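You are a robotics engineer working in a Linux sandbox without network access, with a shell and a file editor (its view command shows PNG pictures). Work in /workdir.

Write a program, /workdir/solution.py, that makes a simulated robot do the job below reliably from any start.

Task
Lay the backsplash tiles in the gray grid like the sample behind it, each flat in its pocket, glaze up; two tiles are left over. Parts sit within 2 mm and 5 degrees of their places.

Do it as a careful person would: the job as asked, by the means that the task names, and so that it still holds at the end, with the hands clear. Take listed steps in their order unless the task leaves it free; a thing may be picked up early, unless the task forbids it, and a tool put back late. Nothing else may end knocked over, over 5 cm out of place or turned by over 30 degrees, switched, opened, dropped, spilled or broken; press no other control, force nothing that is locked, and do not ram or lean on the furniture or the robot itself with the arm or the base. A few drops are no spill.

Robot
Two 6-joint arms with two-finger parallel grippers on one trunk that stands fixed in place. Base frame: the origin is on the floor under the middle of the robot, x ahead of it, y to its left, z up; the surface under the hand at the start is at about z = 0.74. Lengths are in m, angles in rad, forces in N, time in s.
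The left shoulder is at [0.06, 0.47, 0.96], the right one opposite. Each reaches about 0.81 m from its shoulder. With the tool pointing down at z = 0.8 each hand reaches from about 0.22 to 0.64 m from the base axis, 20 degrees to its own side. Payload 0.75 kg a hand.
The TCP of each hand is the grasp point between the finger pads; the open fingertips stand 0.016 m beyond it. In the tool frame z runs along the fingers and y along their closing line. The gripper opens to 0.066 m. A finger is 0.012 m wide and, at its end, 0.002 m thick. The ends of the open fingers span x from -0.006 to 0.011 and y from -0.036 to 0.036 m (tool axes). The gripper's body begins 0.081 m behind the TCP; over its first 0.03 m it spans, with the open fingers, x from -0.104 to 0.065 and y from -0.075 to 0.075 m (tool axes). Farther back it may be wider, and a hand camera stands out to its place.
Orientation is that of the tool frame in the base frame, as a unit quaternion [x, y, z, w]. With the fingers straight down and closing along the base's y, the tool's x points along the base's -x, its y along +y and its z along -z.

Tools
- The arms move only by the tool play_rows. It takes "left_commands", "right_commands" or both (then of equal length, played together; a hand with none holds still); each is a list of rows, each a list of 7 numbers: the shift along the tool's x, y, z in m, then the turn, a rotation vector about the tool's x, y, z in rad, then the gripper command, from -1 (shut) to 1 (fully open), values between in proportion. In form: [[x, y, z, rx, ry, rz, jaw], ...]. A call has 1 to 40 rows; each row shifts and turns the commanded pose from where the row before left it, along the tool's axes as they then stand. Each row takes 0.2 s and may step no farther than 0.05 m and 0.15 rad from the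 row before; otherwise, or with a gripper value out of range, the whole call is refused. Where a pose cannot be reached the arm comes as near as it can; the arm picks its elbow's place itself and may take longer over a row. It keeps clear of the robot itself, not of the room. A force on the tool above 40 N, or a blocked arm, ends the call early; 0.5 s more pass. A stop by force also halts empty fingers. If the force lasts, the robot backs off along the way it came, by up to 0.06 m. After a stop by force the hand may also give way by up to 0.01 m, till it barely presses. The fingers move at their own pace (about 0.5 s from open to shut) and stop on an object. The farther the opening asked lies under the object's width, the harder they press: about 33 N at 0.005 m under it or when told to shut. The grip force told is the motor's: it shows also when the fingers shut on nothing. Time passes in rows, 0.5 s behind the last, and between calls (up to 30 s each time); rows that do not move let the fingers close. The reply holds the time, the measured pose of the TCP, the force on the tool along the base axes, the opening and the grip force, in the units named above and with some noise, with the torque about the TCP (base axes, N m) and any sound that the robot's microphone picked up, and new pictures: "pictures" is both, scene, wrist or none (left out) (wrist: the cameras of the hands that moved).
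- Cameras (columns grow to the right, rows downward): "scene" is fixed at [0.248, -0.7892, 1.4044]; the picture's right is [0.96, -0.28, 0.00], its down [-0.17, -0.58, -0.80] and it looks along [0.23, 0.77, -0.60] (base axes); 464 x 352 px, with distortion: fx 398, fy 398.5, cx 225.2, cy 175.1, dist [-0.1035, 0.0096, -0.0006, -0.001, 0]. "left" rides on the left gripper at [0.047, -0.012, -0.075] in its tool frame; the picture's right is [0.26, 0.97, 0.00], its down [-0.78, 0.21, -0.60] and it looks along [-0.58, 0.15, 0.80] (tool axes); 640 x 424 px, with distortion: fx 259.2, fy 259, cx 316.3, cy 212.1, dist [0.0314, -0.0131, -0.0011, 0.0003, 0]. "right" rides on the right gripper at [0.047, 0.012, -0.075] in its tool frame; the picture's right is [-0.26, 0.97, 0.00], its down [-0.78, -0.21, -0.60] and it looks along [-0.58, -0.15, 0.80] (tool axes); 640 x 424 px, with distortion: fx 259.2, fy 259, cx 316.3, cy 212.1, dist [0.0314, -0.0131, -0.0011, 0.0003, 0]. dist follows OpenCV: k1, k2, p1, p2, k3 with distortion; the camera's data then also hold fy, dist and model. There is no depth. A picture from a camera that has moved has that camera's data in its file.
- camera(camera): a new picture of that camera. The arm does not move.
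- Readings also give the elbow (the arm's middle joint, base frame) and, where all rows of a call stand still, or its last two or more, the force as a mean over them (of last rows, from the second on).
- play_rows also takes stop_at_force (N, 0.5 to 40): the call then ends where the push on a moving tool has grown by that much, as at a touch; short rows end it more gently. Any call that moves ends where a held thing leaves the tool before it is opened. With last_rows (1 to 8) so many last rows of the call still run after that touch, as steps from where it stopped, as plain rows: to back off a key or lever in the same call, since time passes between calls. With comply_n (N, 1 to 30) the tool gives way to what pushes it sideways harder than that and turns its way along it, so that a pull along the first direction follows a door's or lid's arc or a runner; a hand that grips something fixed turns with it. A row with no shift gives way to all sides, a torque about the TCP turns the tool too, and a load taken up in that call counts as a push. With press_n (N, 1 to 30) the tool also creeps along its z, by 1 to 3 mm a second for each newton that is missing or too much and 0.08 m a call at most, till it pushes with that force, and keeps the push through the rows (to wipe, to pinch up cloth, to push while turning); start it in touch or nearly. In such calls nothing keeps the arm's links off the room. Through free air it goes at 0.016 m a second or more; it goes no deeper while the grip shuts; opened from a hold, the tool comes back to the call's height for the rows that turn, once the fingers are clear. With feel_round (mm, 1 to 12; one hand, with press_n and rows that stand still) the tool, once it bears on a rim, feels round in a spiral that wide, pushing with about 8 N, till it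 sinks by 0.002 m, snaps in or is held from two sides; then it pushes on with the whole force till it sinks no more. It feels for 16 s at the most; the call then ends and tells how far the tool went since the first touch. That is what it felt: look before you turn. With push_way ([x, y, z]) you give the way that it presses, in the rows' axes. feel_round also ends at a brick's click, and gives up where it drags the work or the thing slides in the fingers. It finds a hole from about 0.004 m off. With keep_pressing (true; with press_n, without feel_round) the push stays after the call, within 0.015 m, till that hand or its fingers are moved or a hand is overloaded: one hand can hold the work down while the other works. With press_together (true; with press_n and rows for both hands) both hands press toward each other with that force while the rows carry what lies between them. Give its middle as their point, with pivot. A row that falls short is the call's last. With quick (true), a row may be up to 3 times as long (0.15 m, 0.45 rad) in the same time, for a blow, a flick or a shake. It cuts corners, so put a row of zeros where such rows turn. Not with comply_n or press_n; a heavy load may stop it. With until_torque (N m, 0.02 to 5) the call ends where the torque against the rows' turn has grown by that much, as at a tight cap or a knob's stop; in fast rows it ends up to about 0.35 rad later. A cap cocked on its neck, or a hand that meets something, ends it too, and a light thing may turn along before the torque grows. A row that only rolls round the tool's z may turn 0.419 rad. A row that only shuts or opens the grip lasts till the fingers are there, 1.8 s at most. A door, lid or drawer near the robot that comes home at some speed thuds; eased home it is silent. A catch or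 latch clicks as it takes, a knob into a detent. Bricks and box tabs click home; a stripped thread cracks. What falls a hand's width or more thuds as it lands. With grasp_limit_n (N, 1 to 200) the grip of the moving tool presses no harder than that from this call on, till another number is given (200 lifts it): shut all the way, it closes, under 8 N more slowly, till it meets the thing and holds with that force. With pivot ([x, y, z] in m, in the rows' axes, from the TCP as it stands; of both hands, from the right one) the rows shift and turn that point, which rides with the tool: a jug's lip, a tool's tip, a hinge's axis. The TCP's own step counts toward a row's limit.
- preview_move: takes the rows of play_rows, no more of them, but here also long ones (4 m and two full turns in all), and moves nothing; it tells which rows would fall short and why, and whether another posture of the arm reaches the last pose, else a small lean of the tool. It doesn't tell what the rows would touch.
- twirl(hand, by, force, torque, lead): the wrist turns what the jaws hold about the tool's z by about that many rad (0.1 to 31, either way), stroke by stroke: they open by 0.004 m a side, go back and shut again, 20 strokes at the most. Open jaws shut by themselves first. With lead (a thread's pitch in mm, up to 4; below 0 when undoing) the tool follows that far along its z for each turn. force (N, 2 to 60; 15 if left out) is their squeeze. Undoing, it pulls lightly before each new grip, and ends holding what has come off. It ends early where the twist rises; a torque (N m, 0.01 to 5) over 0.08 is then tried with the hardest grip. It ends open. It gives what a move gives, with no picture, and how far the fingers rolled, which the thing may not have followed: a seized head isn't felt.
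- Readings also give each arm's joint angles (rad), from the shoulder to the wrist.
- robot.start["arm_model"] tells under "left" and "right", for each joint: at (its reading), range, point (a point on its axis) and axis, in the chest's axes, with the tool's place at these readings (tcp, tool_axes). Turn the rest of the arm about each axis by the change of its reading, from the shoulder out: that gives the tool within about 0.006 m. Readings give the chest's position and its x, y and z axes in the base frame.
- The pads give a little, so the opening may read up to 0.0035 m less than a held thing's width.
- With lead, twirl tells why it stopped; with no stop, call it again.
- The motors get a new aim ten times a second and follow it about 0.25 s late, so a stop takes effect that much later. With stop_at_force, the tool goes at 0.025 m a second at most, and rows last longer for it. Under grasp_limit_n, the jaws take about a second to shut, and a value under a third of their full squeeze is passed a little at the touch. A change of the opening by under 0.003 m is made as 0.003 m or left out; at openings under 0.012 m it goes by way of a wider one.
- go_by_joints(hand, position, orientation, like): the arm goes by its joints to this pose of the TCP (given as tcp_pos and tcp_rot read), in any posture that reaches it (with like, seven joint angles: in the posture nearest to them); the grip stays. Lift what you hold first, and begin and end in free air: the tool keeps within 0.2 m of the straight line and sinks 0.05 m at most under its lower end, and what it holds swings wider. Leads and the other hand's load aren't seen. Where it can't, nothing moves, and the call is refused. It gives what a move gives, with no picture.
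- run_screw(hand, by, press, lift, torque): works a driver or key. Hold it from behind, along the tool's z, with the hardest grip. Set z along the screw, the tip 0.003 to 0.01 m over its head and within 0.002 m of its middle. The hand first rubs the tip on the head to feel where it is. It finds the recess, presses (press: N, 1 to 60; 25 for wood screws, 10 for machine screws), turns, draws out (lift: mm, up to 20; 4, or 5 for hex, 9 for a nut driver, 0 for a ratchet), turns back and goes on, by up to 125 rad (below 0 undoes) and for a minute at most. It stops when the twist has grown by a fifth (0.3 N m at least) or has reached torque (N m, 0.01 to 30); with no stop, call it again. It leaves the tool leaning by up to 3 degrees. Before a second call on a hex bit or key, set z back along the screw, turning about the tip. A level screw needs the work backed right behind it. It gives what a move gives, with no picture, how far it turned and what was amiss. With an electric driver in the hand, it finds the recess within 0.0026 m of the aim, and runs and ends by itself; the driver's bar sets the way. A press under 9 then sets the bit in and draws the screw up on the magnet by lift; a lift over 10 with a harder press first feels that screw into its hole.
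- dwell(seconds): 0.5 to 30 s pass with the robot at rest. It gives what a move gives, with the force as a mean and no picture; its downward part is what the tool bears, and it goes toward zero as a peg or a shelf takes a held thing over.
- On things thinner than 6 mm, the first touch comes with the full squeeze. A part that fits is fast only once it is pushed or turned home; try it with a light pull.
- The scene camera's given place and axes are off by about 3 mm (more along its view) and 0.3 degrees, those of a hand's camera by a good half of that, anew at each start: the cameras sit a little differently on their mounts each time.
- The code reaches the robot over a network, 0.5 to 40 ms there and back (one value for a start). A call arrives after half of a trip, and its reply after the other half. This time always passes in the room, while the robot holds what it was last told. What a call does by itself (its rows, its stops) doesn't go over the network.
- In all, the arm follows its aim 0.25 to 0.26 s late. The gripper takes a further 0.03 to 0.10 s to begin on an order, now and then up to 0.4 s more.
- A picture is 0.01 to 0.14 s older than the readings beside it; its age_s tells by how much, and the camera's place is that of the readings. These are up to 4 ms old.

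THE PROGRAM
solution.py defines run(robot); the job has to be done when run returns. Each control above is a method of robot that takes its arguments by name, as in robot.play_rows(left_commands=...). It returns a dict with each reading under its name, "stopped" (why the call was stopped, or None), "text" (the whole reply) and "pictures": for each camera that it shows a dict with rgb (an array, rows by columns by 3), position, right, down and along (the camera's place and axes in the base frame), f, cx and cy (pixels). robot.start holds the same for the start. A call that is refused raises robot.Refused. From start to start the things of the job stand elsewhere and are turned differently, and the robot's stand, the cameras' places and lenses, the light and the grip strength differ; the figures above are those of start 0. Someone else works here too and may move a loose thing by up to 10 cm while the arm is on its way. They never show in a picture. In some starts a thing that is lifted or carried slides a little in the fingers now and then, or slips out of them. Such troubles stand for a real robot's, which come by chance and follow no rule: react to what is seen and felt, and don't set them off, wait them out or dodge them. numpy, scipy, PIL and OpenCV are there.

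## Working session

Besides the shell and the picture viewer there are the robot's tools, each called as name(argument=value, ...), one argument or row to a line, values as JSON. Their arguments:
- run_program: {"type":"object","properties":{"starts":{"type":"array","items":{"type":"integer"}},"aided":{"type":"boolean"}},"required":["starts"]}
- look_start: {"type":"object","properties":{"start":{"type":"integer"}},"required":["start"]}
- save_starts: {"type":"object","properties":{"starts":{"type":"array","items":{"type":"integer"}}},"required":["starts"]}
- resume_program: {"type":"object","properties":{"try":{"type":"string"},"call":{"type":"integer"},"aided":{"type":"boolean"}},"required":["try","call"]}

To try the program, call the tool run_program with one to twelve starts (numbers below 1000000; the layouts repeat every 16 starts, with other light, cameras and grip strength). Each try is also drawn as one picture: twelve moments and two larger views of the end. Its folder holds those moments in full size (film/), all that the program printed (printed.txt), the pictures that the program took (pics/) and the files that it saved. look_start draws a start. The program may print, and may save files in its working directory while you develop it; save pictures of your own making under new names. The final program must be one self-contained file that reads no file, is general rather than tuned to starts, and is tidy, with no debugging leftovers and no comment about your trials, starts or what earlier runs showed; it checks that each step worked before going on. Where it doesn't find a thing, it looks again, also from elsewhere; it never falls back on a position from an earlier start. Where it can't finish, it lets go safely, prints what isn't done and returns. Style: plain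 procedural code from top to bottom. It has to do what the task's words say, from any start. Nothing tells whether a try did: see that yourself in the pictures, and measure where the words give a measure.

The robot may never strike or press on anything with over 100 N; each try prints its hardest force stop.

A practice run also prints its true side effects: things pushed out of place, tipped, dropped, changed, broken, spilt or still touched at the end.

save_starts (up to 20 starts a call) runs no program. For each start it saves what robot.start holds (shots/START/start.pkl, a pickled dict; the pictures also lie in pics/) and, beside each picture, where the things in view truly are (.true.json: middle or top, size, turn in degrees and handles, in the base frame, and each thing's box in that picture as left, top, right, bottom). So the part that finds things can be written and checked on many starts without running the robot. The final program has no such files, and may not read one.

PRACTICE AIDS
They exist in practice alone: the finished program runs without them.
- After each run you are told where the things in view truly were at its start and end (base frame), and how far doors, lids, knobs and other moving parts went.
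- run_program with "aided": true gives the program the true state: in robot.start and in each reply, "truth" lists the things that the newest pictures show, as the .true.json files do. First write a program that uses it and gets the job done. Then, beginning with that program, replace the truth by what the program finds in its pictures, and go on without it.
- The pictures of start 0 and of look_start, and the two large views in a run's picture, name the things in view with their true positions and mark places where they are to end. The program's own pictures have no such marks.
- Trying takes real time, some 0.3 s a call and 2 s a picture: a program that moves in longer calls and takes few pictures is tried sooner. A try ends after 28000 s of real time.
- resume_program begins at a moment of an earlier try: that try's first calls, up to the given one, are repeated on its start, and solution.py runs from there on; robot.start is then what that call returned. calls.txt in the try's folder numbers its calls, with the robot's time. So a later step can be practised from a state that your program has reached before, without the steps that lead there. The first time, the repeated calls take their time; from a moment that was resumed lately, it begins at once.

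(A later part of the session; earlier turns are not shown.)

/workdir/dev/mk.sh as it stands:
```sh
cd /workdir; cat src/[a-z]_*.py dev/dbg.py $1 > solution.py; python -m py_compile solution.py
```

```bash
cd /workdir && cat src/f_work.py
```

```text
# ---------------------------------------------------------------- taking a tile
def nearest_frame(T, half, wanted):
    """The frame of a tile at T that is turned most like the wanted one."""
    period = np.pi / 2 if np.isclose(half[0], half[1]) else np.pi
    return T @ pose(rz(period * np.round(wrap(yaw_of(wanted) - yaw_of(T)) / period)))


def well_seen(fit):
    return fit["share"] > 0.6 and fit["sides"][::2].max() > 0.3 and fit["sides"][1::2].max() > 0.2


def vantage(job, way, skip):
    """A tool pose above a grip, from where the camera sees the tile well and from another side than at the grip."""
    arm, frame, boxes = way["arm"], way["frame"], obstacles(job, skip)
    outline = carry(frame, tile_edges(np.ones(3), way["half"] + 0.004)[0])

    def slant(T):
        eye = (T @ arm["mount"])[:3, 3] - frame[:3, 3]
        return eye[:2] / eye[2]

    def worth(T):
        q = joints_for(arm, T)
        sight = sample(arm["lens"]["free"], project(arm["lens"], carry(inv(T @ arm["mount"]), outline))) > 5
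        fine = reachable(q) and abs(q - way["q"]).max() < 1 and headroom(boxes, carry(T, hand_points(OPEN))) > 0.01
        return 5 * fine + 2 * min(sight.mean(), 0.8) + min(0.45, np.linalg.norm(slant(T) - slant(raised(frame, 0.012) @ way["grip"])))

    return max((pose(p=rz(yaw_of(frame)) @ [ahead, aside, 0.04]) @ frame @ way["grip"]
                for ahead in (0, -0.025, 0.03, 0.055) for aside in (0, -0.045, 0.045)), key=worth)


def sight_tile(job, tile, way):
    """Look at a loose tile from two places, ending right above the grip. Returns its frame, or None."""
    arm, half, was = way["arm"], way["half"], tile["pose"]
    lean = [0.02 if tile["astray"] else 0.005] * 2
    first = look_from(job, arm, vantage(job, way, tile))
    if first is None:
        return None
    seen = any(tile is other for other in note_tiles(job, first))
    frame = nearest_frame(tile["pose"] @ inv(was) @ way["frame"], half, way["frame"])
    fit = fit_tile([first], frame, half, [0.002, 0.002, 0.002, *lean, 0.02] if tile["astray"] else [0.005, 0.005, 0.002, *lean, 0.05],
                   search=8 if seen else 12 if tile["astray"] else 24)
    trace("first", seen, round(fit["share"], 2), fit["sides"], untwist(inv(way["frame"]) @ fit["pose"]) * 1000)  #dbg
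    moved = untwist(inv(way["frame"]) @ fit["pose"])
    tile["lost"] = not seen and not well_seen(fit)
    if not well_seen(fit) or np.linalg.norm(moved[:2]) > 0.015 or abs(moved[5]) > 0.15:
        return None
    above = raised(fit["pose"], way["frame"][2, 3] - fit["pose"][2, 3] + 0.014) @ way["grip"]
    room = headroom(near_things(job, tile, 0.004), carry(above, both_fingers(FINGER_END, OPEN)))
    if not follow(job, arm, straight(arm, raised(above, max(0, 0.008 - room)))):
        return None
    fit = fit_tile([first, look(job, arm)], fit["pose"], half, [0.002, 0.002, 0.003, *lean, 0.02], search=12)
    trace("second", round(fit["share"], 2), fit["sides"], untwist(inv(way["frame"]) @ fit["pose"]) * 1000)  #dbg
    return fit["pose"] if well_seen(fit) else None


def take(job, tile, way):
    """Close the fingers on a loose tile. Returns whether they hold it."""
    arm, part, frame = way["arm"], inv(way["grip"]), sight_tile(job, tile, way)
    if frame is None:
        return False
    set_opening(job, arm, way["width"] + way["gap"], rest=2 if way["hemmed"] else 0)
    height, slope = 0.006 if way["hemmed"] else 0.0015, slope_down(arm, part)
    above = frame @ pose(p=(*(0.4 * height * slope), height))
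    if not (follow(job, arm, straight(arm, raised(above, 0.0015) @ way["grip"]))
            and settle(job, arm, part, above, np.array([0.0015, min(0.001, way["gap"] / 6), 0.0015, 0.015, 0.03, 0.02]), slope)):
        return False
    sink(job, arm, part, frame[2, 3])
    trace("down", way["gap"], miss(arm, inv(way["grip"]), frame) * 1000)  #dbg
    if miss(arm, part, frame)[2] < -0.0025:
        return False
    relax(job, arm)
    set_opening(job, arm, 0, rest=4)
    trace("shut", arm["width"], arm["squeeze"], miss(arm, inv(way["grip"]), frame) * 1000)  #dbg
    grasp = squared(inv(tool_at(arm)) @ frame)
    arm["held"] = dict(tile=tile, half=way["half"], grasp=grasp, part=grasp)
    arm["load"] = 2200 * THICK * 4 * way["half"].prod()
    return gripped(arm)


def squared(part):
    """A held tile's frame in the tool's as the pads leave it: amid the fingers and square to them."""
    turn = np.arctan2(part[2, 0], part[0, 0])
    return pose(ry(-turn) @ np.diag([1.0, -1, -1]), part[:3, 3] * [1, 0, 1])


def gripped(arm):
    return abs(arm["width"] + 0.0012 - 2 * arm["held"]["half"][1]) < 0.003


def let_go(job, arm, gap):
    """Open the fingers this much wider than the tile, and note it as lying right under where it was held."""
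    held = arm["held"]
    upright = pose(rz(np.pi / 2 * (held["half"][0] < held["half"][1])))
    held["tile"].update(pose=on_table(tool_at(arm) @ held["part"] @ upright, FLOOR), weight=0, astray=False)
    relax(job, arm)
    arm["held"], arm["load"] = None, 0.0
    set_opening(job, arm, 2 * held["half"][1] + gap, rest=3)


def see_held(arm, view):
    """Measure anew how the tile sits in the fingers: first as it was taken, then as if it had slid."""
    held, tool = arm["held"], tool_at(arm, view["q"])
    for x, z, pitch, search in ((0.0015, 0.0008, 0.01, 8), (0.005, 0.003, 0.15, 36)):
        fit = fit_tile([view], tool @ held["grasp"], held["half"], [x, 0.0003, z, 0.005, pitch, 0.005], search=search)
        trace("held", round(fit["share"], 2), fit["sides"], untwist(inv(tool @ held["grasp"]) @ fit["pose"]) * 1000)  #dbg
        if fit["share"] > 0.7 and fit["sides"][::2].max() > 0.5:
            held["part"] = inv(tool) @ fit["pose"]
            if search > 8:
                held["grasp"] = squared(held["part"])
            return True
    return False


def set_down(job, arm, frame):
    """Put the held tile on the table at this place. Returns whether it lies there."""
    held = arm["held"]
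    if not (travel(job, arm, raised(frame, CARRY - TABLE) @ inv(held["part"])) and gripped(arm)):
        return False
    see_held(arm, look(job, arm))
    follow(job, arm, straight(arm, raised(frame, 0.006) @ inv(held["part"])))
    sink(job, arm, held["part"], FLOOR)
    trace("set down", miss(arm, held["part"], frame) * 1000)  #dbg
    if miss(arm, held["part"], frame)[2] < -0.007 or not gripped(arm):
        return False
    let_go(job, arm, 0.014)
    held["tile"]["stops"] += 1
    return True


def empty_hand(job, arm):
    """After a step has failed: put down what the hand still holds, or note that it has lost it."""
    held = arm["held"]
    if not held:
        return
    places = [flat(x, y, yaw, FLOOR) for x, y, _ in free_spots(job, held["tile"]) for yaw in np.arange(0, 6.28, np.pi / 6)]
    boxes, tried = obstacles(job), []
    for frame in places:
        if not gripped(arm) or len(tried) > 3:
            break
        q = can_stand(arm, boxes, frame @ inv(held["part"]), OPEN, tips=False, margin=2)
        if q is not None and all(np.linalg.norm(frame[:2, 3] - spot) > 0.08 for spot in tried):
            tried.append(frame[:2, 3])
            if set_down(job, arm, frame):
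                return
    let_go(job, arm, 0.002)
    held["tile"]["lost"] = True
    follow(job, arm, straight(arm, raised(tool_at(arm), 0.012)), learn=0)


def shift_tile(job, tile):
    """Take a tile that no straight grip reaches in a skew one. Draw it nearer, barely lifted, if it lies on the table."""
    for way in easiest(takes(job, tile, rough=True), 1):
        trace("shift", way["arm"]["hand"], way["cost"], way["gap"])  #dbg
        arm, boxes = way["arm"], obstacles(job, tile)
        inward = (shoulder(arm["hand"]) - tile["pose"][:3, 3]) * [1, 1, 0]
        shifts = [rz(turn) @ inward * length / np.linalg.norm(inward) for length in (0.07, 0.04) for turn in (0, 0.4, -0.4, 0.8, -0.8)]
        ring = tile["pose"][:3, 3] + disc(np.linalg.norm(tile["half"])) - [0, 0, 0.005]
        shift = next((shift for shift in shifts if headroom(boxes, ring + shift) > 0), shifts[5])
        take(job, tile, way)
        if arm["held"] and not tile["astray"]:
            end = pose(p=shift) @ tool_at(arm)
            route = straight(arm, raised(tool_at(arm), 0.004))
            route += straight(arm, raised(end, 0.004), route[-1], 0.008)
            follow(job, arm, route + straight(arm, end, route[-1]), 0.012)
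            trace("dragged", arm["width"], shift)  #dbg
            let_go(job, arm, 0.02)
            tile["lost"] = True
        empty_hand(job, arm)


# ---------------------------------------------------------------- laying a tile
def see_grid(job, view, covers=(), guess=None):
    """Measure the grid anew in a near view: about the guess, about its last place, then farther round.

    Returns its pose, or None."""
    eye = inv(view["pose"])
    covers = [(eye @ T, half) for T, half in [*covers, *((tile["pose"], tile["half"]) for tile in loose(job))]]
    for start, shift, turn, search in [(guess, 0.0015, 0.004, 12), (job["grid"], 0.004, 0.012, 26), (None, 0.002, 0.006, 14)]:
        if search == 14:
            found = find_grid(job, view, job["grid"], 0.13, 48, covers)
            trace("grid searched", found and (found["count"], round(found["share"], 2)))  #dbg
            start = found and on_table(view["pose"] @ found["pose"], FLOOR)
        if start is None:
            continue
        fit = fit_grid(view, eye @ start, [shift, shift, shift * 0.6, 0.003, 0.003, turn], (2, 1.5, 1.5), laid(job), covers, search)
        trace("grid", search, fit["count"], round(fit["share"], 2), round(fit["least"], 2), untwist(inv(start) @ view["pose"] @ fit["pose"]) * 1000)  #dbg
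        if fit["count"] >= 24 and (fit["least"] > 0.62 or fit["share"] > 0.82):
            job["grid"] = on_table(view["pose"] @ fit["pose"], FLOOR)
            return view["pose"] @ fit["pose"]
    return None


def seek_grid(job, arm):
    """Look for the grid from farther off."""
    for spec in GRID_VIEWS:
        view = look_at(job, arm, *job["grid"][:2, 3], *spec)
        fit = view and find_grid(job, view, job["grid"], 0.16, 180)
        if fit:
            job["grid"] = on_table(view["pose"] @ fit["pose"], FLOOR)
            return True
    return False


def sight_pocket(job, arm, guess=None):
    """Look at the held tile and at the grid under it. Returns the grid's pose, or None."""
    view = look(job, arm)
    if not (gripped(arm) and see_held(arm, view)):
        return None
    return see_grid(job, view, [(tool_at(arm, view["q"]) @ arm["held"]["part"], arm["held"]["half"])], guess)


def hover(job, arm, in_grid):
    """Carry the held tile till it is seen to hang over its pocket. Returns the grid's pose, or None."""
    for _ in range(3):
        tool = job["grid"] @ in_grid @ inv(arm["held"]["part"])
        if can_stand(arm, obstacles(job), tool, 2 * arm["held"]["half"][1], tips=False, margin=0.3) is None:
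            return None
        if not travel(job, arm, raised(tool, 0.022)):
            return None
        grid = sight_pocket(job, arm)
        if grid is None or np.linalg.norm(miss(arm, arm["held"]["part"], grid @ in_grid)[:2]) < 0.012:
            return grid
    return None


def offside(arm, frame):
    """How far the held tile's lower corners stand beside those of this frame, and its middle above it."""
    points = corners(arm["held"]["half"])
    off = carry(inv(frame) @ tool_at(arm) @ arm["held"]["part"], points) - points
    return abs(off[:, :2]).max(), off[:, 2].mean()


def lower(job, arm, in_grid, rest):
    """Line the held tile up with its pocket by sight and lower it between the ribs, to this height above the floor.

    Returns whether it is where it drops into place when let go."""
    under, allowed = pose(p=(0, 0, -THICK)), np.array([0.00035, 0.00035, 0.0012, 0.015, 0.02, 0.0004 / arm["held"]["half"].max()])
    grid, high = hover(job, arm, in_grid), True
    for n in range(6):
        if grid is None or not gripped(arm):
            return False
        part, target = arm["held"]["part"] @ under, grid @ in_grid @ under
        slope = slope_down(arm, part)
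        above = pose(p=(*(0.0028 * slope), 0.0075))
        if high:
            follow(job, arm, straight(arm, raised(target, 0.016) @ inv(part)))
            settle(job, arm, part, raised(target, 0.016), np.array([0.0008, 0.0008, 0.002, 0.03, 0.03, 0.015]), tries=5)
        follow(job, arm, straight(arm, target @ above @ inv(part)), learn=0)
        settle(job, arm, part, target @ above, 2.5 * allowed, slope, 3)
        grid = sight_pocket(job, arm, grid) if gripped(arm) else None
        if grid is None:
            return False
        part, target = arm["held"]["part"] @ under, grid @ in_grid @ under
        high = offside(arm, grid @ in_grid)[1] > THICK - 0.0015
        if high or not settle(job, arm, part, target @ above, allowed, slope, 10) and n < 2:
            trace("again", high, miss(arm, part, target) * 1000)  #dbg
            continue
        trace("over", n, rest, miss(arm, part, target) * 1000, slope, arm["q"], true_offset(job, arm["held"]["tile"]))  #dbg
        sink(job, arm, part, target[2, 3] + rest)
        if 0.003 < offside(arm, grid @ in_grid)[1] < 0.0038:
            sink(job, arm, part, target[2, 3] + 0.001)
        aside, height = offside(arm, grid @ in_grid)
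        trace("landed" if height < 0.003 and aside < 0.0018 else "blocked", miss(arm, part, target) * 1000, round(aside * 1000, 1), true_offset(job, arm["held"]["tile"]))  #dbg
        if height < 0.003 and aside < 0.0018:
            return gripped(arm)
        grid = sight_pocket(job, arm, grid)
        if grid is not None:
            aside, height = offside(arm, grid @ in_grid)
            trace("seen", round(aside * 1000, 1), round(height * 1000, 1), true_offset(job, arm["held"]["tile"]))  #dbg
            if height < 0.0062 and aside < 0.0009 + 0.00015 * n:
                return True
    return False


def lay(job, tile, way):
    """Put the held tile into its pocket and let go."""
    arm, crowded = way["arm"], crowding(job, way)
    tile["approaches"].append(approach(job, way))
    if not lower(job, arm, inv(job["grid"]) @ way["frame"], 0.0018 if crowded else 0.001):
        return
    let_go(job, arm, 0.0016 if crowded else 0.005)
    trace("released", crowded, arm["width"], true_offset(job, tile))  #dbg
    tile["laid"] = True
    follow(job, arm, straight(arm, raised(tool_at(arm), 0.012)), learn=0)


def reach_over(job, arm, in_grid, grip, opening):
    """Bring the empty hand over a frame on the grid, by sight. Returns that frame in the room, or None."""
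    set_opening(job, arm, opening, rest=0)
    if not (make_way(job, arm) and travel(job, arm, raised(job["grid"] @ in_grid, 0.03) @ grip)):
        return None
    grid = see_grid(job, look(job, arm))
    if grid is None or np.linalg.norm(miss(arm, inv(grip), grid @ in_grid)[:2]) > 0.012:
        seek_grid(job, arm)
        return None
    return grid @ in_grid if follow(job, arm, straight(arm, raised(grid @ in_grid, 0.008) @ grip)) else None


def out_of_pocket(job, tile):
    """A tile's upper corners in its pocket's frame, and how far they stand beside and above their places."""
    middle, half = seat(tile["pocket"])
    points = carry(inv(job["grid"] @ middle) @ tile["pose"], corners(tile["half"], 0))
    return points, abs(abs(points[:, :2]) - half).max(), points[:, 2].max()


def nudge(job, tile):
    """Push a tile that has caught on a rib into its pocket: the shut fingers skim the mosaic and meet its raised edge."""
    (middle, half), (points, aside, _), sides = seat(tile["pocket"]), out_of_pocket(job, tile), []
    for out in SIDES:
        ends, reach = points[np.argsort(points @ out)[2:]], abs(out[:2]) @ half
        caught = np.maximum(ends @ out - reach + 0.5 * ends[:, 2], 0.0005)
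        spot = (0.2 + 0.6 * caught / caught.sum()) @ ends * [1, 1, 0]
        sides.append((caught.sum() + caught.max(), pose(rz(np.arctan2(out[1], out[0])), spot + out * (reach - spot @ out))))
    edge, boxes = middle @ max(sides, key=lambda side: side[0])[1], obstacles(job, tile)
    ways = [(2 * abs(skew) + abs(tilt - 0.2), arm, pose(rz(turn + skew)) @ grip_pose(np.zeros(2), tilt, depth=-0.0005))
            for arm in job["arms"].values() for turn in (-np.pi / 2, np.pi / 2) for skew in np.arange(-0.8, 0.9, 0.2) for tilt in TILTS]
    ways = [way for way in ways if can_stand(way[1], boxes, job["grid"] @ edge @ way[2], 0, False, 1.5) is not None]
    trace("nudge", ways and min(way[0] for way in ways), round(np.degrees(yaw_of(edge))), edge[:2, 3] * 1000 - middle[:2, 3] * 1000, true_offset(job, tile))  #dbg
    if not ways:
        return
    _, arm, grip = min(ways, key=lambda way: way[0])
    edge = reach_over(job, arm, edge, grip, 0)
    if edge is None:
        return
    allowed = np.array([0.0005, 0.002, 0.0005, 0.05, 0.05, 0.05])
    for away, height in ((aside + 0.006, 0.005), (aside + 0.005, 0.0005), (0.002 + aside / 2, 0), (0.0012, 0)):
        target = edge @ pose(p=(away, 0, height))
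        if not (follow(job, arm, straight(arm, target @ grip), 0.008) and settle(job, arm, inv(grip), target, allowed * (1 + 300 * away), tries=3)):
            trace("nudge off")  #dbg
        trace("nudged", miss(arm, inv(grip), target) * 1000, true_offset(job, tile))  #dbg
    follow(job, arm, straight(arm, edge @ pose(p=(0.004, 0, 0.012)) @ grip), learn=0)


# ---------------------------------------------------------------- checking, and finding what has gone astray
def over_board(job, point, margin=0.0):
    return (abs(carry(inv(job["grid"]), point))[:2] < BOARD + margin).all()


def near_views(job, spot, distance):
    """Pictures of a spot from three sides. Over the grid, their places are measured by it."""
    boxes, ways, slants, views = obstacles(job), [], [], []
    for arm in job["arms"].values():
        for heading in np.arange(-2.4, 1.3, 0.3):
            for tilt in np.arange(0, 0.95, 0.1):
                T = viewpoint(arm, *spot[:2], heading, tilt, distance)
                if can_look(arm, boxes, T, 0.012):
                    eye = (T @ arm["mount"])[:3, 3] - [*spot[:2], FLOOR]
                    ways.append((arm, T, joints_for(arm, T), eye[:2] / eye[2]))

    def worth(way):
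        arm, _, q, slant = way
        apart = min([0.55] + [np.linalg.norm(slant - other) for other in slants])
        return apart - 0.5 * abs(np.linalg.norm(slant) - 0.3) - 0.1 * abs(q - arm["q"]).max()

    while ways and len(views) < 3 and len(slants) < 5:
        arm, T, _, slant = max(ways, key=worth)
        slants.append(slant)
        view = look_from(job, arm, T)
        grid = view and (see_grid(job, view) if over_board(job, spot, 0.03) else job["grid"])
        trace("near", arm["hand"], slant, grid is not None)  #dbg
        if grid is not None:
            views.append(dict(view, pose=inv(grid) @ view["pose"]))
    return [dict(view, pose=job["grid"] @ view["pose"]) for view in views]


def is_seated(job, views, tile):
    """Whether the views show the tile flat in its pocket, glaze up."""
    middle, half = seat(tile["pocket"])
    T = job["grid"] @ middle
    others = [(job["grid"] @ seat(k)[0], seat(k)[1] - 0.002) for k in laid(job) if k != tile["pocket"]]
    home = fit_tile(views, T, half, [0.0003, 0.0003, 0.0003, 0.003, 0.003, 0.006], (2, 1.5, 1.5), others=others)
    free = fit_tile(views, raised(T, 0.001), half, [0.002, 0.002, 0.0015, 0.08, 0.08, 0.04], search=12, others=others)
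    colour = off_colour(views, T, dict(tile, half=half))
    trace_seat(job, views, tile)  #dbg
    trace("seat", tile["pocket"], len(views), round(home["share"], 2), home["sides"], round(free["share"], 2), free["sides"], untwist(inv(T) @ free["pose"]) * 1000, round(colour, 2), true_offset(job, tile))  #dbg
    risen = carry(inv(T) @ free["pose"], corners(half, 0))[:, 2].max() > 0.0028
    return home["sides"].min() > 0.3 and home["share"] > max(0.68, free["share"] - (0.08 if risen else 0.25)) and colour < 0.6


def check(job, tile):
    """Look at a laid tile, and at the other unchecked ones that show beside it. Returns whether it is seated."""
    views = [] if tile["checked"] else near_views(job, (job["grid"] @ seat(tile["pocket"])[0])[:3, 3], 0.16)
    for other in job["tiles"]:
        if other["laid"] and not other["checked"] and len(views) > 1:
            other["checked"] = is_seated(job, views, other)
    return tile["checked"]


def find_stray(job, views, tile, spot):
    """The pose of a tile that lies in any way near a spot: on the grid, on other tiles, or against them. Or None."""
    known = [(job["grid"] @ seat(k)[0])[:3, 3] for k in laid(job)] + [other["pose"][:3, 3] for other in loose(job, tile) if not other["lost"]]
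    found = []
    for T in likely_places(views, tile, spot, 12):
        fit = fit_tile(views, T, tile["half"], [0.003, 0.003, 0.004, 0.2, 0.2, 0.08], (6, 5, 4, 3, 2, 2, 2))
        middle, colour = fit["pose"][:3, 3], off_colour(views, fit["pose"], tile)
        trace("stray?", round(fit["share"], 2), fit["sides"], round(colour, 2), untwist(inv(job["grid"]) @ fit["pose"]) * 1000)  #dbg
        if (fit["share"] > 0.65 and fit["sides"].min() > 0.2 and colour < 0.5
                and middle[2] > FLOOR + (THICK - 0.001 if over_board(job, middle) else -0.004)
                and all(np.linalg.norm(middle - other) > 0.008 for other in known)):
            found.append((fit["share"] - 0.4 * colour, fit["pose"]))
    return max(found, key=lambda entry: entry[0])[1] if found else None


def find_near(job, tile, spot):
    """Look for a lost tile round a spot. Returns whether it is found, be it in its pocket after all."""
    views = near_views(job, spot, 0.18)
    for view in views:
        note_tiles(job, view)
    if not tile["lost"] or len(views) < 2:
        return not tile["lost"]
    seated = is_seated(job, views, tile)
    if not seated:
        T = find_stray(job, views, tile, spot)
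        trace_stray(job, views, tile, spot, T)  #dbg
        if T is None:
            return False
        tile["pose"] = T
        _, aside, height = out_of_pocket(job, tile)
        seated = aside < 0.0013 and height < 0.0026
    tile.update(lost=False, astray=not seated, laid=seated, checked=seated)
    return True


def find_again(job, tile):
    """Look for a tile that is not where it was: round that place first, then all over the table and the grid."""
    hand = "left" if tile["pose"][1, 3] > 0 else "right"
    return (find_near(job, tile, tile["pose"][:3, 3]) or search_table(job, lambda: not tile["lost"], hand)
            or any(find_near(job, tile, carry(job["grid"], np.array([x, 0, 0]))) for x in (-0.06, 0.06)))


# ---------------------------------------------------------------- drawing the grid within reach
def hardest_pocket(job, shift):
    """The cost of the best grip at the worst empty pocket, were the grid shifted so."""
    moved = dict(job, grid=pose(p=shift) @ job["grid"])
    return max(min((way["cost"] for way in grips(moved, moved["grid"] @ seat(k)[0], seat(k)[1], None)), default=9)
               for k in range(len(POCKETS)) if k not in laid(job))


def wanted_shift(job):
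    """The least shift of the grid, over free table, that brings its empty pockets within reach. None if none helps."""
    boxes = [part[:-4] for part in obstacles(job)]
    outline = carry(job["grid"], tile_edges(np.ones(3), BOARD + 0.008)[0]) - [0, 0, 0.005]
    best = hardest_pocket(job, np.zeros(3)) - 0.3, None
    for length in (0.02, 0.032, 0.042, 0.07, 0.1):
        if best[0] < (1.7 if length < 0.05 else 8):
            break
        for bearing in np.radians([180, 158, 202, 135, 225]):
            shift = length * np.array([np.cos(bearing), np.sin(bearing), 0])
            cost = hardest_pocket(job, shift) + 0.6 * (headroom(boxes, outline + shift) < 0)
            best = (cost, shift) if cost < best[0] else best
    return best[1]


def draw_grid_near(job):
    """Where some pockets are hard to reach, pinch a rib between empty ones and slide the grid nearer."""
    shift = wanted_shift(job)
    if shift is None:
        return
    boxes, ways, toward = obstacles(job), [], shift / np.linalg.norm(shift)
    around = np.array([[x, y, 0] for x in (-0.016, 0.014) for y in (-0.013, 0.013)])
    for point, along in zip(*rib_points([0.5])):
        for turn in (0, np.pi):
            rib = pose(rz(np.arctan2(along[1], along[0]) + turn), point)
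            lever = job["grid"][:3, :3] @ point
            if np.isin(owners_at(carry(rib, around)), laid(job)).any():
                continue
            for arm in job["arms"].values():
                for tilt in TILTS[:6]:
                    grip = grip_pose(np.zeros(2), tilt, depth=0)
                    if all(can_stand(arm, boxes, pose(p=part * shift) @ job["grid"] @ rib @ grip, 0.016, False, 2) is not None for part in (0, 1)):
                        ways.append((3 * abs(np.cross(lever, toward)[2]) - lever @ toward + 0.05 * tilt, arm, rib, grip))
    if not ways:
        return
    _, arm, rib, grip = min(ways, key=lambda way: way[0])
    rib = reach_over(job, arm, rib, grip, 0.016)
    if rib is None:
        return
    settle(job, arm, inv(grip), raised(rib, 0.005), np.array([0.002, 0.001, 0.002, 0.03, 0.03, 0.03]))
    sink(job, arm, inv(grip), rib[2, 3] - 0.0005)
    relax(job, arm)
    set_opening(job, arm, 0, rest=4)
    trace("pinched", arm["width"], miss(arm, inv(grip), rib) * 1000, shift)  #dbg
    follow(job, arm, straight(arm, pose(p=shift) @ tool_at(arm), step=0.006), 0.006, learn=0)
    trace("pulled", arm["width"], miss(arm, inv(grip), pose(p=shift) @ rib) * 1000)  #dbg
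    relax(job, arm)
    set_opening(job, arm, 0.012, rest=4)
    job["grid"] = pose(p=shift) @ job["grid"]
    seek_grid(job, arm)
```

```bash
cd /workdir && cat src/g_run.py
```

```text
# ---------------------------------------------------------------- the job
TRIES = 12              # steps that one tile is given


def distrust(job, frame, half):
    """Mark the laid tiles round a place as unchecked, since the fingers or a tile may have touched them."""
    round_about = owners_at(carry(inv(job["grid"]) @ frame, tile_edges(np.ones(3), half + 0.012)[0]))
    for tile in job["wanted"]:
        tile["checked"] = tile["checked"] and tile["pocket"] not in round_about


def advance(job, tile):
    """Do the next step that brings this tile toward its pocket."""
    if tile["lost"] and not find_again(job, tile):
        tile["tries"] += 3
        return
    if tile["laid"]:
        return
    _, aside, height = out_of_pocket(job, tile)
    if tile["astray"] and aside < 0.006 and height < 0.0065 and tile["nudges"] < 3:
        distrust(job, tile["pose"], tile["half"])
        nudge(job, tile)
        tile.update(lost=True, nudges=tile["nudges"] + 1)
        return
    tile["nudges"] = 0
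    seconds = lays(job, tile)
    if not seconds:
        draw_grid_near(job)
        return
    plan = plan_move(job, tile, seconds)
    trace("=====", true_name(job, tile), tile["astray"], plan and (plan[0]["arm"]["hand"], plan[0]["half"], round(plan[0]["hemmed"], 1), round(plan[0]["cost"], 1), round(plan[1]["cost"], 1), plan[2]))  #dbg
    if not (tile["waits"] or tile["astray"]) and (plan is None or plan[0]["hemmed"]):
        tile["waits"] = True
        return
    distrust(job, tile["pose"], tile["half"])
    if plan is None:
        shift_tile(job, tile)
        tile["lost"] = tile["lost"] or tile["astray"]
        return
    first, second, direct = plan
    taken = take(job, tile, first)
    tile["lost"] = tile["lost"] or tile["astray"] and not taken
    if taken and direct:
        distrust(job, second["frame"], second["half"])
        lay(job, tile, second)
    elif taken:
        set_down(job, first["arm"], second["frame"])
    empty_hand(job, first["arm"])
    if taken and direct and not tile["laid"] and not tile["lost"]:
        seek_grid(job, first["arm"])


def urgency(tile):
    """Strays and checks come first, then the inner pockets, while the fingers have room round them."""
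    column, row, width, height = POCKETS[tile["pocket"]]
    outer = (column == 0) + (row == 0) + (column + width == 8) + (row + height == 4)
    return not (tile["lost"] or tile["astray"]), not tile["laid"], tile["waits"], tile["tries"] // 4, outer, width * height


def attempt(job, step, *what):
    """Do a step. Where the robot refuses it or a measurement breaks down, put down what the hands hold and go on."""
    try:
        return step(job, *what)
    except (job["robot"].Refused, ValueError, IndexError, cv2.error) as trouble:
        print("A step was given up:", trouble)
        trace("EXCEPTION", __import__("traceback").format_exc())  #dbg
        for arm in job["arms"].values():
            if step is not empty_hand:
                attempt(job, empty_hand, arm)
        return None


def lay_tiles(job):
    """Work till each tile has been seen seated in its pocket or has used up its steps."""
    while True:
        left = [tile for tile in job["wanted"] if not tile["checked"] and (tile["laid"] or tile["tries"] < TRIES)]
        if not left:
            return
        tile = min(left, key=urgency)
        if not tile["laid"]:
            tile["tries"] += 1
            attempt(job, advance, tile)
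        if tile["laid"] and not attempt(job, check, tile):
            middle, half = seat(tile["pocket"])
            tile.update(laid=False, lost=True, pose=job["grid"] @ middle @ pose(rz(np.pi / 2 * (half[0] < half[1]))))


def run(robot):
    job = dict(robot=robot, arms={hand: new_arm(robot.start, hand) for hand in SIDE}, sightings=[], places=[], views=[],
               grid=flat(0.48, 0, 0, FLOOR), sample=flat(0.68, -0.05, -np.pi / 2, TABLE), glazes={}, tiles=[], wanted=[])
    take_readings(job, robot.start)
    if attempt(job, survey):
        attempt(job, draw_grid_near)
        lay_tiles(job)
        for tile in job["wanted"]:
            tile["checked"] = False
        lay_tiles(job)
    for arm in job["arms"].values():
        attempt(job, park, arm)
    for k, (column, row, _, _) in enumerate(POCKETS):
        if k not in laid(job):
            print(f"Not done: no tile is seated in the pocket that begins in row {row + 1}, column {column + 1} of the grid.")
    if len(laid(job)) == len(POCKETS):
        print("All", len(POCKETS), "tiles are laid and were seen flat in their pockets.")
```

```bash
cd /workdir && sh dev/mk.sh dev/drop.py && cp -r src src_022
```

```text
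(no output)
```

run_program(
  starts=[32,35,37,42,44,46],
  aided=true,
)

```text
start 32: the program ran to its end; ended at 2355 s after 1216 calls; force stops 0; side effects: none; picture: runs/022_start32/film.png
truly, at the start (base frame, m): laying grid middle [0.535, -0.06, 0.748], turned -90.0 degrees; large cream tile middle [0.461, -0.255, 0.746], turned 2.0 degrees; short brown tile middle [0.405, 0.201, 0.746], turned -18.0 degrees; square teal tile middle [0.383, 0.1, 0.746], turned -63.0 degrees; short black tile middle [0.627, -0.363, 0.746], turned -90.0 degrees; square white tile middle [0.572, 0.128, 0.746], turned -100.0 degrees; short white tile middle [0.396, -0.326, 0.746], turned 19.0 degrees; square black tile middle [0.599, -0.252, 0.746], turned -78.0 degrees; short teal tile middle [0.476, 0.127, 0.746], turned 11.0 degrees; small yellow tile middle [0.485, 0.236, 0.746], turned -119.0 degrees; long brown tile middle [0.727, -0.336, 0.746], turned -74.0 degrees; small teal tile middle [0.544, -0.316, 0.746], turned -55.0 degrees; small cream tile middle [0.541, 0.266, 0.746], turned -72.0 degrees; small white tile middle [0.64, 0.225, 0.746], turned -90.0 degrees; square brown tile middle [0.665, 0.14, 0.746], turned -90.0 degrees; mosaic sample middle [0.692, -0.07, 0.817], turned -87.0 degrees
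truly, at the end (base frame, m): laying grid middle [0.453, -0.079, 0.748], turned -88.0 degrees; large cream tile middle [0.479, -0.008, 0.758], turned -88.0 degrees; short brown tile middle [0.481, -0.064, 0.758], turned -179.0 degrees; square teal tile middle [0.482, -0.106, 0.758], turned -88.0 degrees; short black tile middle [0.497, -0.162, 0.758], turned -88.0 degrees; square white tile middle [0.455, -0.162, 0.758], turned 2.0 degrees; short white tile middle [0.422, 0.019, 0.758], turned 2.0 degrees; square black tile middle [0.423, -0.023, 0.758], turned -88.0 degrees; short teal tile middle [0.44, -0.078, 0.758], turned -88.0 degrees; small yellow tile middle [0.441, -0.12, 0.758], turned -178.0 degrees; long brown tile middle [0.411, -0.094, 0.758], turned -88.0 degrees; small teal tile middle [0.413, -0.15, 0.758], turned 2.0 degrees; small cream tile middle [0.414, -0.178, 0.758], turned -179.0 degrees; scrap tray middle [0.52, -0.51, 0.751], turned -90.0 degrees; tap handle middle [0.523, -0.66, 0.876], turned -90.0 degrees; faucet bonnet middle [0.523, -0.66, 0.817], turned -90.0 degrees
The right arm was stopped: stopped in row 35 (right hand): the arm was blocked; the commanded pose is now the measured one
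All 12 tiles are laid and were seen flat in their pockets.
calls 1216 pics 240 real 1387 cpu 289

start 35: the program ran to its end; ended at 2284 s after 1211 calls; force stops 0; side effects: none; picture: runs/022_start35/film.png
truly, at the start (base frame, m): laying grid middle [0.443, -0.105, 0.748], turned -96.0 degrees; large cream tile middle [0.44, -0.289, 0.746], turned -10.0 degrees; short brown tile middle [0.446, 0.244, 0.746], turned -50.0 degrees; square teal tile middle [0.438, 0.087, 0.746], turned -57.0 degrees; short black tile middle [0.541, -0.292, 0.746], turned -83.0 degrees; square white tile middle [0.585, 0.002, 0.746], turned -123.0 degrees; short white tile middle [0.525, -0.408, 0.746], turned -146.0 degrees; square black tile middle [0.632, -0.302, 0.746], turned 173.0 degrees; short teal tile middle [0.532, 0.109, 0.746], turned 14.0 degrees; small yellow tile middle [0.344, 0.169, 0.746], turned 3.0 degrees; long brown tile middle [0.599, -0.414, 0.746], turned -104.0 degrees; small teal tile middle [0.343, -0.29, 0.746], turned -52.0 degrees; small cream tile middle [0.505, 0.219, 0.746], turned -91.0 degrees; mosaic sample middle [0.715, -0.093, 0.817], turned -88.0 degrees; small white tile middle [0.59, 0.175, 0.746], turned -90.0 degrees; square brown tile middle [0.615, 0.09, 0.746], turned -90.0 degrees
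truly, at the end (base frame, m): laying grid middle [0.444, -0.105, 0.748], turned -95.0 degrees; large cream tile middle [0.479, -0.037, 0.758], turned -95.0 degrees; short brown tile middle [0.474, -0.093, 0.758], turned 174.0 degrees; square teal tile middle [0.469, -0.135, 0.758], turned -95.0 degrees; short black tile middle [0.478, -0.192, 0.758], turned -95.0 degrees; square white tile middle [0.436, -0.188, 0.758], turned -95.0 degrees; short white tile middle [0.426, -0.005, 0.758], turned 175.0 degrees; square black tile middle [0.421, -0.046, 0.758], turned 175.0 degrees; short teal tile middle [0.431, -0.103, 0.758], turned -95.0 degrees; small yellow tile middle [0.426, -0.145, 0.758], turned -5.0 degrees; long brown tile middle [0.401, -0.115, 0.758], turned -95.0 degrees; small teal tile middle [0.397, -0.17, 0.758], turned -5.0 degrees; small cream tile middle [0.394, -0.198, 0.758], turned -96.0 degrees; scrap tray middle [0.47, -0.56, 0.751], turned -90.0 degrees; tap handle middle [0.473, -0.71, 0.876], turned -90.0 degrees; small white tile middle [0.59, 0.175, 0.746], turned -90.0 degrees
All 12 tiles are laid and were seen flat in their pockets.
calls 1211 pics 248 real 1346 cpu 286

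start 37: the program ran to its end; ended at 2185 s after 1101 calls; force stops 0; side effects: none; picture: runs/022_start37/film.png
truly, at the start (base frame, m): laying grid middle [0.397, -0.012, 0.748], turned -12.0 degrees; large cream tile middle [0.391, -0.165, 0.746], turned -20.0 degrees; short brown tile middle [0.454, 0.361, 0.746], turned 1.0 degrees; square teal tile middle [0.365, 0.16, 0.746], turned -71.0 degrees; short black tile middle [0.51, -0.293, 0.746], turned -69.0 degrees; square white tile middle [0.52, 0.148, 0.746], turned -101.0 degrees; short white tile middle [0.531, -0.36, 0.746], turned -17.0 degrees; square black tile middle [0.545, -0.204, 0.746], turned -94.0 degrees; short teal tile middle [0.534, 0.225, 0.746], turned -146.0 degrees; small yellow tile middle [0.442, 0.191, 0.746], turned -56.0 degrees; long brown tile middle [0.626, -0.325, 0.746], turned -84.0 degrees; small teal tile middle [0.408, -0.239, 0.746], turned -85.0 degrees; small cream tile middle [0.565, 0.344, 0.746], turned -75.0 degrees; small white tile middle [0.59, 0.275, 0.746], turned -90.0 degrees; square brown tile middle [0.615, 0.19, 0.746], turned -90.0 degrees; mosaic sample middle [0.704, -0.066, 0.817], turned -98.0 degrees
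truly, at the end (base frame, m): laying grid middle [0.395, -0.015, 0.748], turned -12.0 degrees; large cream tile middle [0.333, 0.027, 0.758], turned -12.0 degrees; short brown tile middle [0.388, 0.016, 0.758], turned 78.0 degrees; square teal tile middle [0.428, 0.007, 0.758], turned -102.0 degrees; short black tile middle [0.487, 0.008, 0.758], turned 168.0 degrees; square white tile middle [0.478, -0.032, 0.758], turned -102.0 degrees; short white tile middle [0.294, -0.023, 0.758], turned 78.0 degrees; square black tile middle [0.335, -0.031, 0.758], turned -12.0 degrees; short teal tile middle [0.393, -0.029, 0.758], turned 168.0 degrees; small yellow tile middle [0.434, -0.037, 0.758], turned -103.0 degrees; long brown tile middle [0.401, -0.059, 0.758], turned 168.0 degrees; small teal tile middle [0.455, -0.071, 0.758], turned -103.0 degrees; small cream tile middle [0.483, -0.077, 0.758], turned -102.0 degrees; scrap tray middle [0.47, -0.46, 0.751], turned -90.0 degrees; tap handle middle [0.473, -0.61, 0.876], turned -90.0 degrees; faucet bonnet middle [0.473, -0.61, 0.817], turned -90.0 degrees
All 12 tiles are laid and were seen flat in their pockets.
calls 1101 pics 216 real 1270 cpu 279

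start 42: the program ran to its end; ended at 3036 s after 1470 calls; force stops 0; side effects: none; picture: runs/022_start42/film.png
truly, at the start (base frame, m): laying grid middle [0.522, -0.036, 0.748], turned 2.0 degrees; large cream tile middle [0.453, -0.194, 0.746], turned 34.0 degrees; short brown tile middle [0.498, 0.309, 0.746], turned -10.0 degrees; square teal tile middle [0.457, 0.124, 0.746], turned -96.0 degrees; short black tile middle [0.586, -0.315, 0.746], turned 174.0 degrees; square white tile middle [0.583, 0.115, 0.746], turned -93.0 degrees; short white tile middle [0.408, -0.365, 0.746], turned 12.0 degrees; square black tile middle [0.634, -0.244, 0.746], turned -118.0 degrees; short teal tile middle [0.546, 0.178, 0.746], turned -8.0 degrees; small yellow tile middle [0.527, 0.231, 0.746], turned -71.0 degrees; long brown tile middle [0.705, -0.269, 0.746], turned -93.0 degrees; small teal tile middle [0.549, -0.209, 0.746], turned -81.0 degrees; small cream tile middle [0.575, 0.269, 0.746], turned -64.0 degrees; small white tile middle [0.64, 0.225, 0.746], turned -90.0 degrees
truly, at the end (base frame, m): laying grid middle [0.477, -0.012, 0.748], turned 1.0 degrees; large cream tile middle [0.407, 0.015, 0.758], turned 1.0 degrees; short brown tile middle [0.462, 0.015, 0.758], turned 91.0 degrees; square teal tile middle [0.505, 0.016, 0.758], turned -89.0 degrees; short black tile middle [0.56, 0.031, 0.758], turned 1.0 degrees; square white tile middle [0.561, -0.012, 0.758], turned -179.0 degrees; short white tile middle [0.379, -0.041, 0.758], turned 91.0 degrees; square black tile middle [0.421, -0.041, 0.758], turned -89.0 degrees; short teal tile middle [0.477, -0.026, 0.758], turned -179.0 degrees; small yellow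 tile middle [0.519, -0.026, 0.758], turned -90.0 degrees; long brown tile middle [0.491, -0.054, 0.758], turned -179.0 degrees; small teal tile middle [0.547, -0.054, 0.758], turned -90.0 degrees; small cream tile middle [0.575, -0.054, 0.758], turned -180.0 degrees; scrap tray middle [0.52, -0.51, 0.751], turned -90.0 degrees; tap handle middle [0.523, -0.66, 0.876], turned -90.0 degrees; faucet bonnet middle [0.523, -0.66, 0.817], turned -90.0 degrees
All 12 tiles are laid and were seen flat in their pockets.
calls 1470 pics 264 real 1595 cpu 304

start 44: the program ran to its end; ended at 2658 s after 1268 calls; force stops 0; side effects: none; picture: runs/022_start44/film.png
truly, at the start (base frame, m): laying grid middle [0.501, -0.007, 0.748], turned -88.0 degrees; large cream tile middle [0.488, -0.191, 0.746], turned 1.0 degrees; short brown tile middle [0.51, 0.186, 0.746], turned 27.0 degrees; square teal tile middle [0.424, 0.184, 0.746], turned -64.0 degrees; short black tile middle [0.566, -0.314, 0.746], turned -110.0 degrees; square white tile middle [0.631, 0.108, 0.746], turned -112.0 degrees; short white tile middle [0.418, -0.326, 0.746], turned 12.0 degrees; square black tile middle [0.575, -0.203, 0.746], turned -81.0 degrees; short teal tile middle [0.559, 0.255, 0.746], turned 155.0 degrees; small yellow tile middle [0.435, 0.25, 0.746], turned -82.0 degrees; long brown tile middle [0.652, -0.319, 0.746], turned -80.0 degrees; small teal tile middle [0.458, -0.265, 0.746], turned 179.0 degrees; small cream tile middle [0.612, 0.328, 0.746], turned -165.0 degrees; small white tile middle [0.64, 0.275, 0.746], turned -90.0 degrees; square brown tile middle [0.665, 0.19, 0.746], turned -90.0 degrees
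truly, at the end (base frame, m): laying grid middle [0.501, -0.007, 0.748], turned -88.0 degrees; large cream tile middle [0.527, 0.064, 0.758], turned -88.0 degrees; short brown tile middle [0.528, 0.007, 0.758], turned 2.0 degrees; square teal tile middle [0.53, -0.034, 0.758], turned -88.0 degrees; short black tile middle [0.545, -0.09, 0.758], turned -88.0 degrees; square white tile middle [0.504, -0.091, 0.758], turned -88.0 degrees; short white tile middle [0.47, 0.09, 0.758], turned 2.0 degrees; square black tile middle [0.471, 0.048, 0.758], turned -88.0 degrees; short teal tile middle [0.487, -0.007, 0.758], turned 92.0 degrees; small yellow tile middle [0.488, -0.05, 0.758], turned -88.0 degrees; long brown tile middle [0.459, -0.023, 0.758], turned -88.0 degrees; small teal tile middle [0.462, -0.078, 0.758], turned -178.0 degrees; small cream tile middle [0.462, -0.106, 0.758], turned -178.0 degrees; scrap tray middle [0.52, -0.46, 0.751], turned -90.0 degrees; tap handle middle [0.523, -0.61, 0.876], turned -90.0 degrees; brass ferrule middle [0.523, -0.61, 0.836], turned -90.0 degrees
All 12 tiles are laid and were seen flat in their pockets.
calls 1268 pics 241 real 1450 cpu 294

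start 46: the program ran to its end; ended at 2587 s after 1315 calls; force stops 0; side effects: none; picture: runs/022_start46/film.png
truly, at the start (base frame, m): laying grid middle [0.578, -0.006, 0.748], turned -81.0 degrees; large cream tile middle [0.515, -0.199, 0.746], turned -20.0 degrees; short brown tile middle [0.421, 0.196, 0.746], turned 2.0 degrees; square teal tile middle [0.436, 0.065, 0.746], turned 172.0 degrees; short black tile middle [0.615, -0.327, 0.746], turned -97.0 degrees; square white tile middle [0.628, 0.184, 0.746], turned -81.0 degrees; short white tile middle [0.452, -0.282, 0.746], turned 65.0 degrees; square black tile middle [0.621, -0.202, 0.746], turned -114.0 degrees; short teal tile middle [0.55, 0.191, 0.746], turned -12.0 degrees; small yellow tile middle [0.567, 0.28, 0.746], turned -92.0 degrees; long brown tile middle [0.695, -0.259, 0.746], turned -78.0 degrees; small teal tile middle [0.417, -0.206, 0.746], turned -119.0 degrees; small cream tile middle [0.517, 0.297, 0.746], turned -80.0 degrees; small white tile middle [0.69, 0.275, 0.746], turned -90.0 degrees; square brown tile middle [0.715, 0.19, 0.746], turned -90.0 degrees
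truly, at the end (base frame, m): laying grid middle [0.552, -0.031, 0.748], turned -79.0 degrees; large cream tile middle [0.567, 0.044, 0.758], turned -79.0 degrees; short brown tile middle [0.577, -0.011, 0.758], turned -169.0 degrees; square teal tile middle [0.585, -0.052, 0.758], turned 101.0 degrees; short black tile middle [0.609, -0.105, 0.758], turned -79.0 degrees; square white tile middle [0.567, -0.113, 0.758], turned -79.0 degrees; short white tile middle [0.505, 0.061, 0.758], turned -169.0 degrees; square black tile middle [0.514, 0.019, 0.758], turned -78.0 degrees; short teal tile middle [0.539, -0.033, 0.758], turned -79.0 degrees; small yellow tile middle [0.546, -0.074, 0.758], turned 101.0 degrees; long brown tile middle [0.513, -0.052, 0.758], turned -79.0 degrees; small teal tile middle [0.523, -0.107, 0.758], turned -79.0 degrees; small cream tile middle [0.529, -0.135, 0.758], turned -170.0 degrees; scrap tray middle [0.57, -0.46, 0.751], turned -90.0 degrees
All 12 tiles are laid and were seen flat in their pockets.
calls 1315 pics 227 real 1400 cpu 241
```

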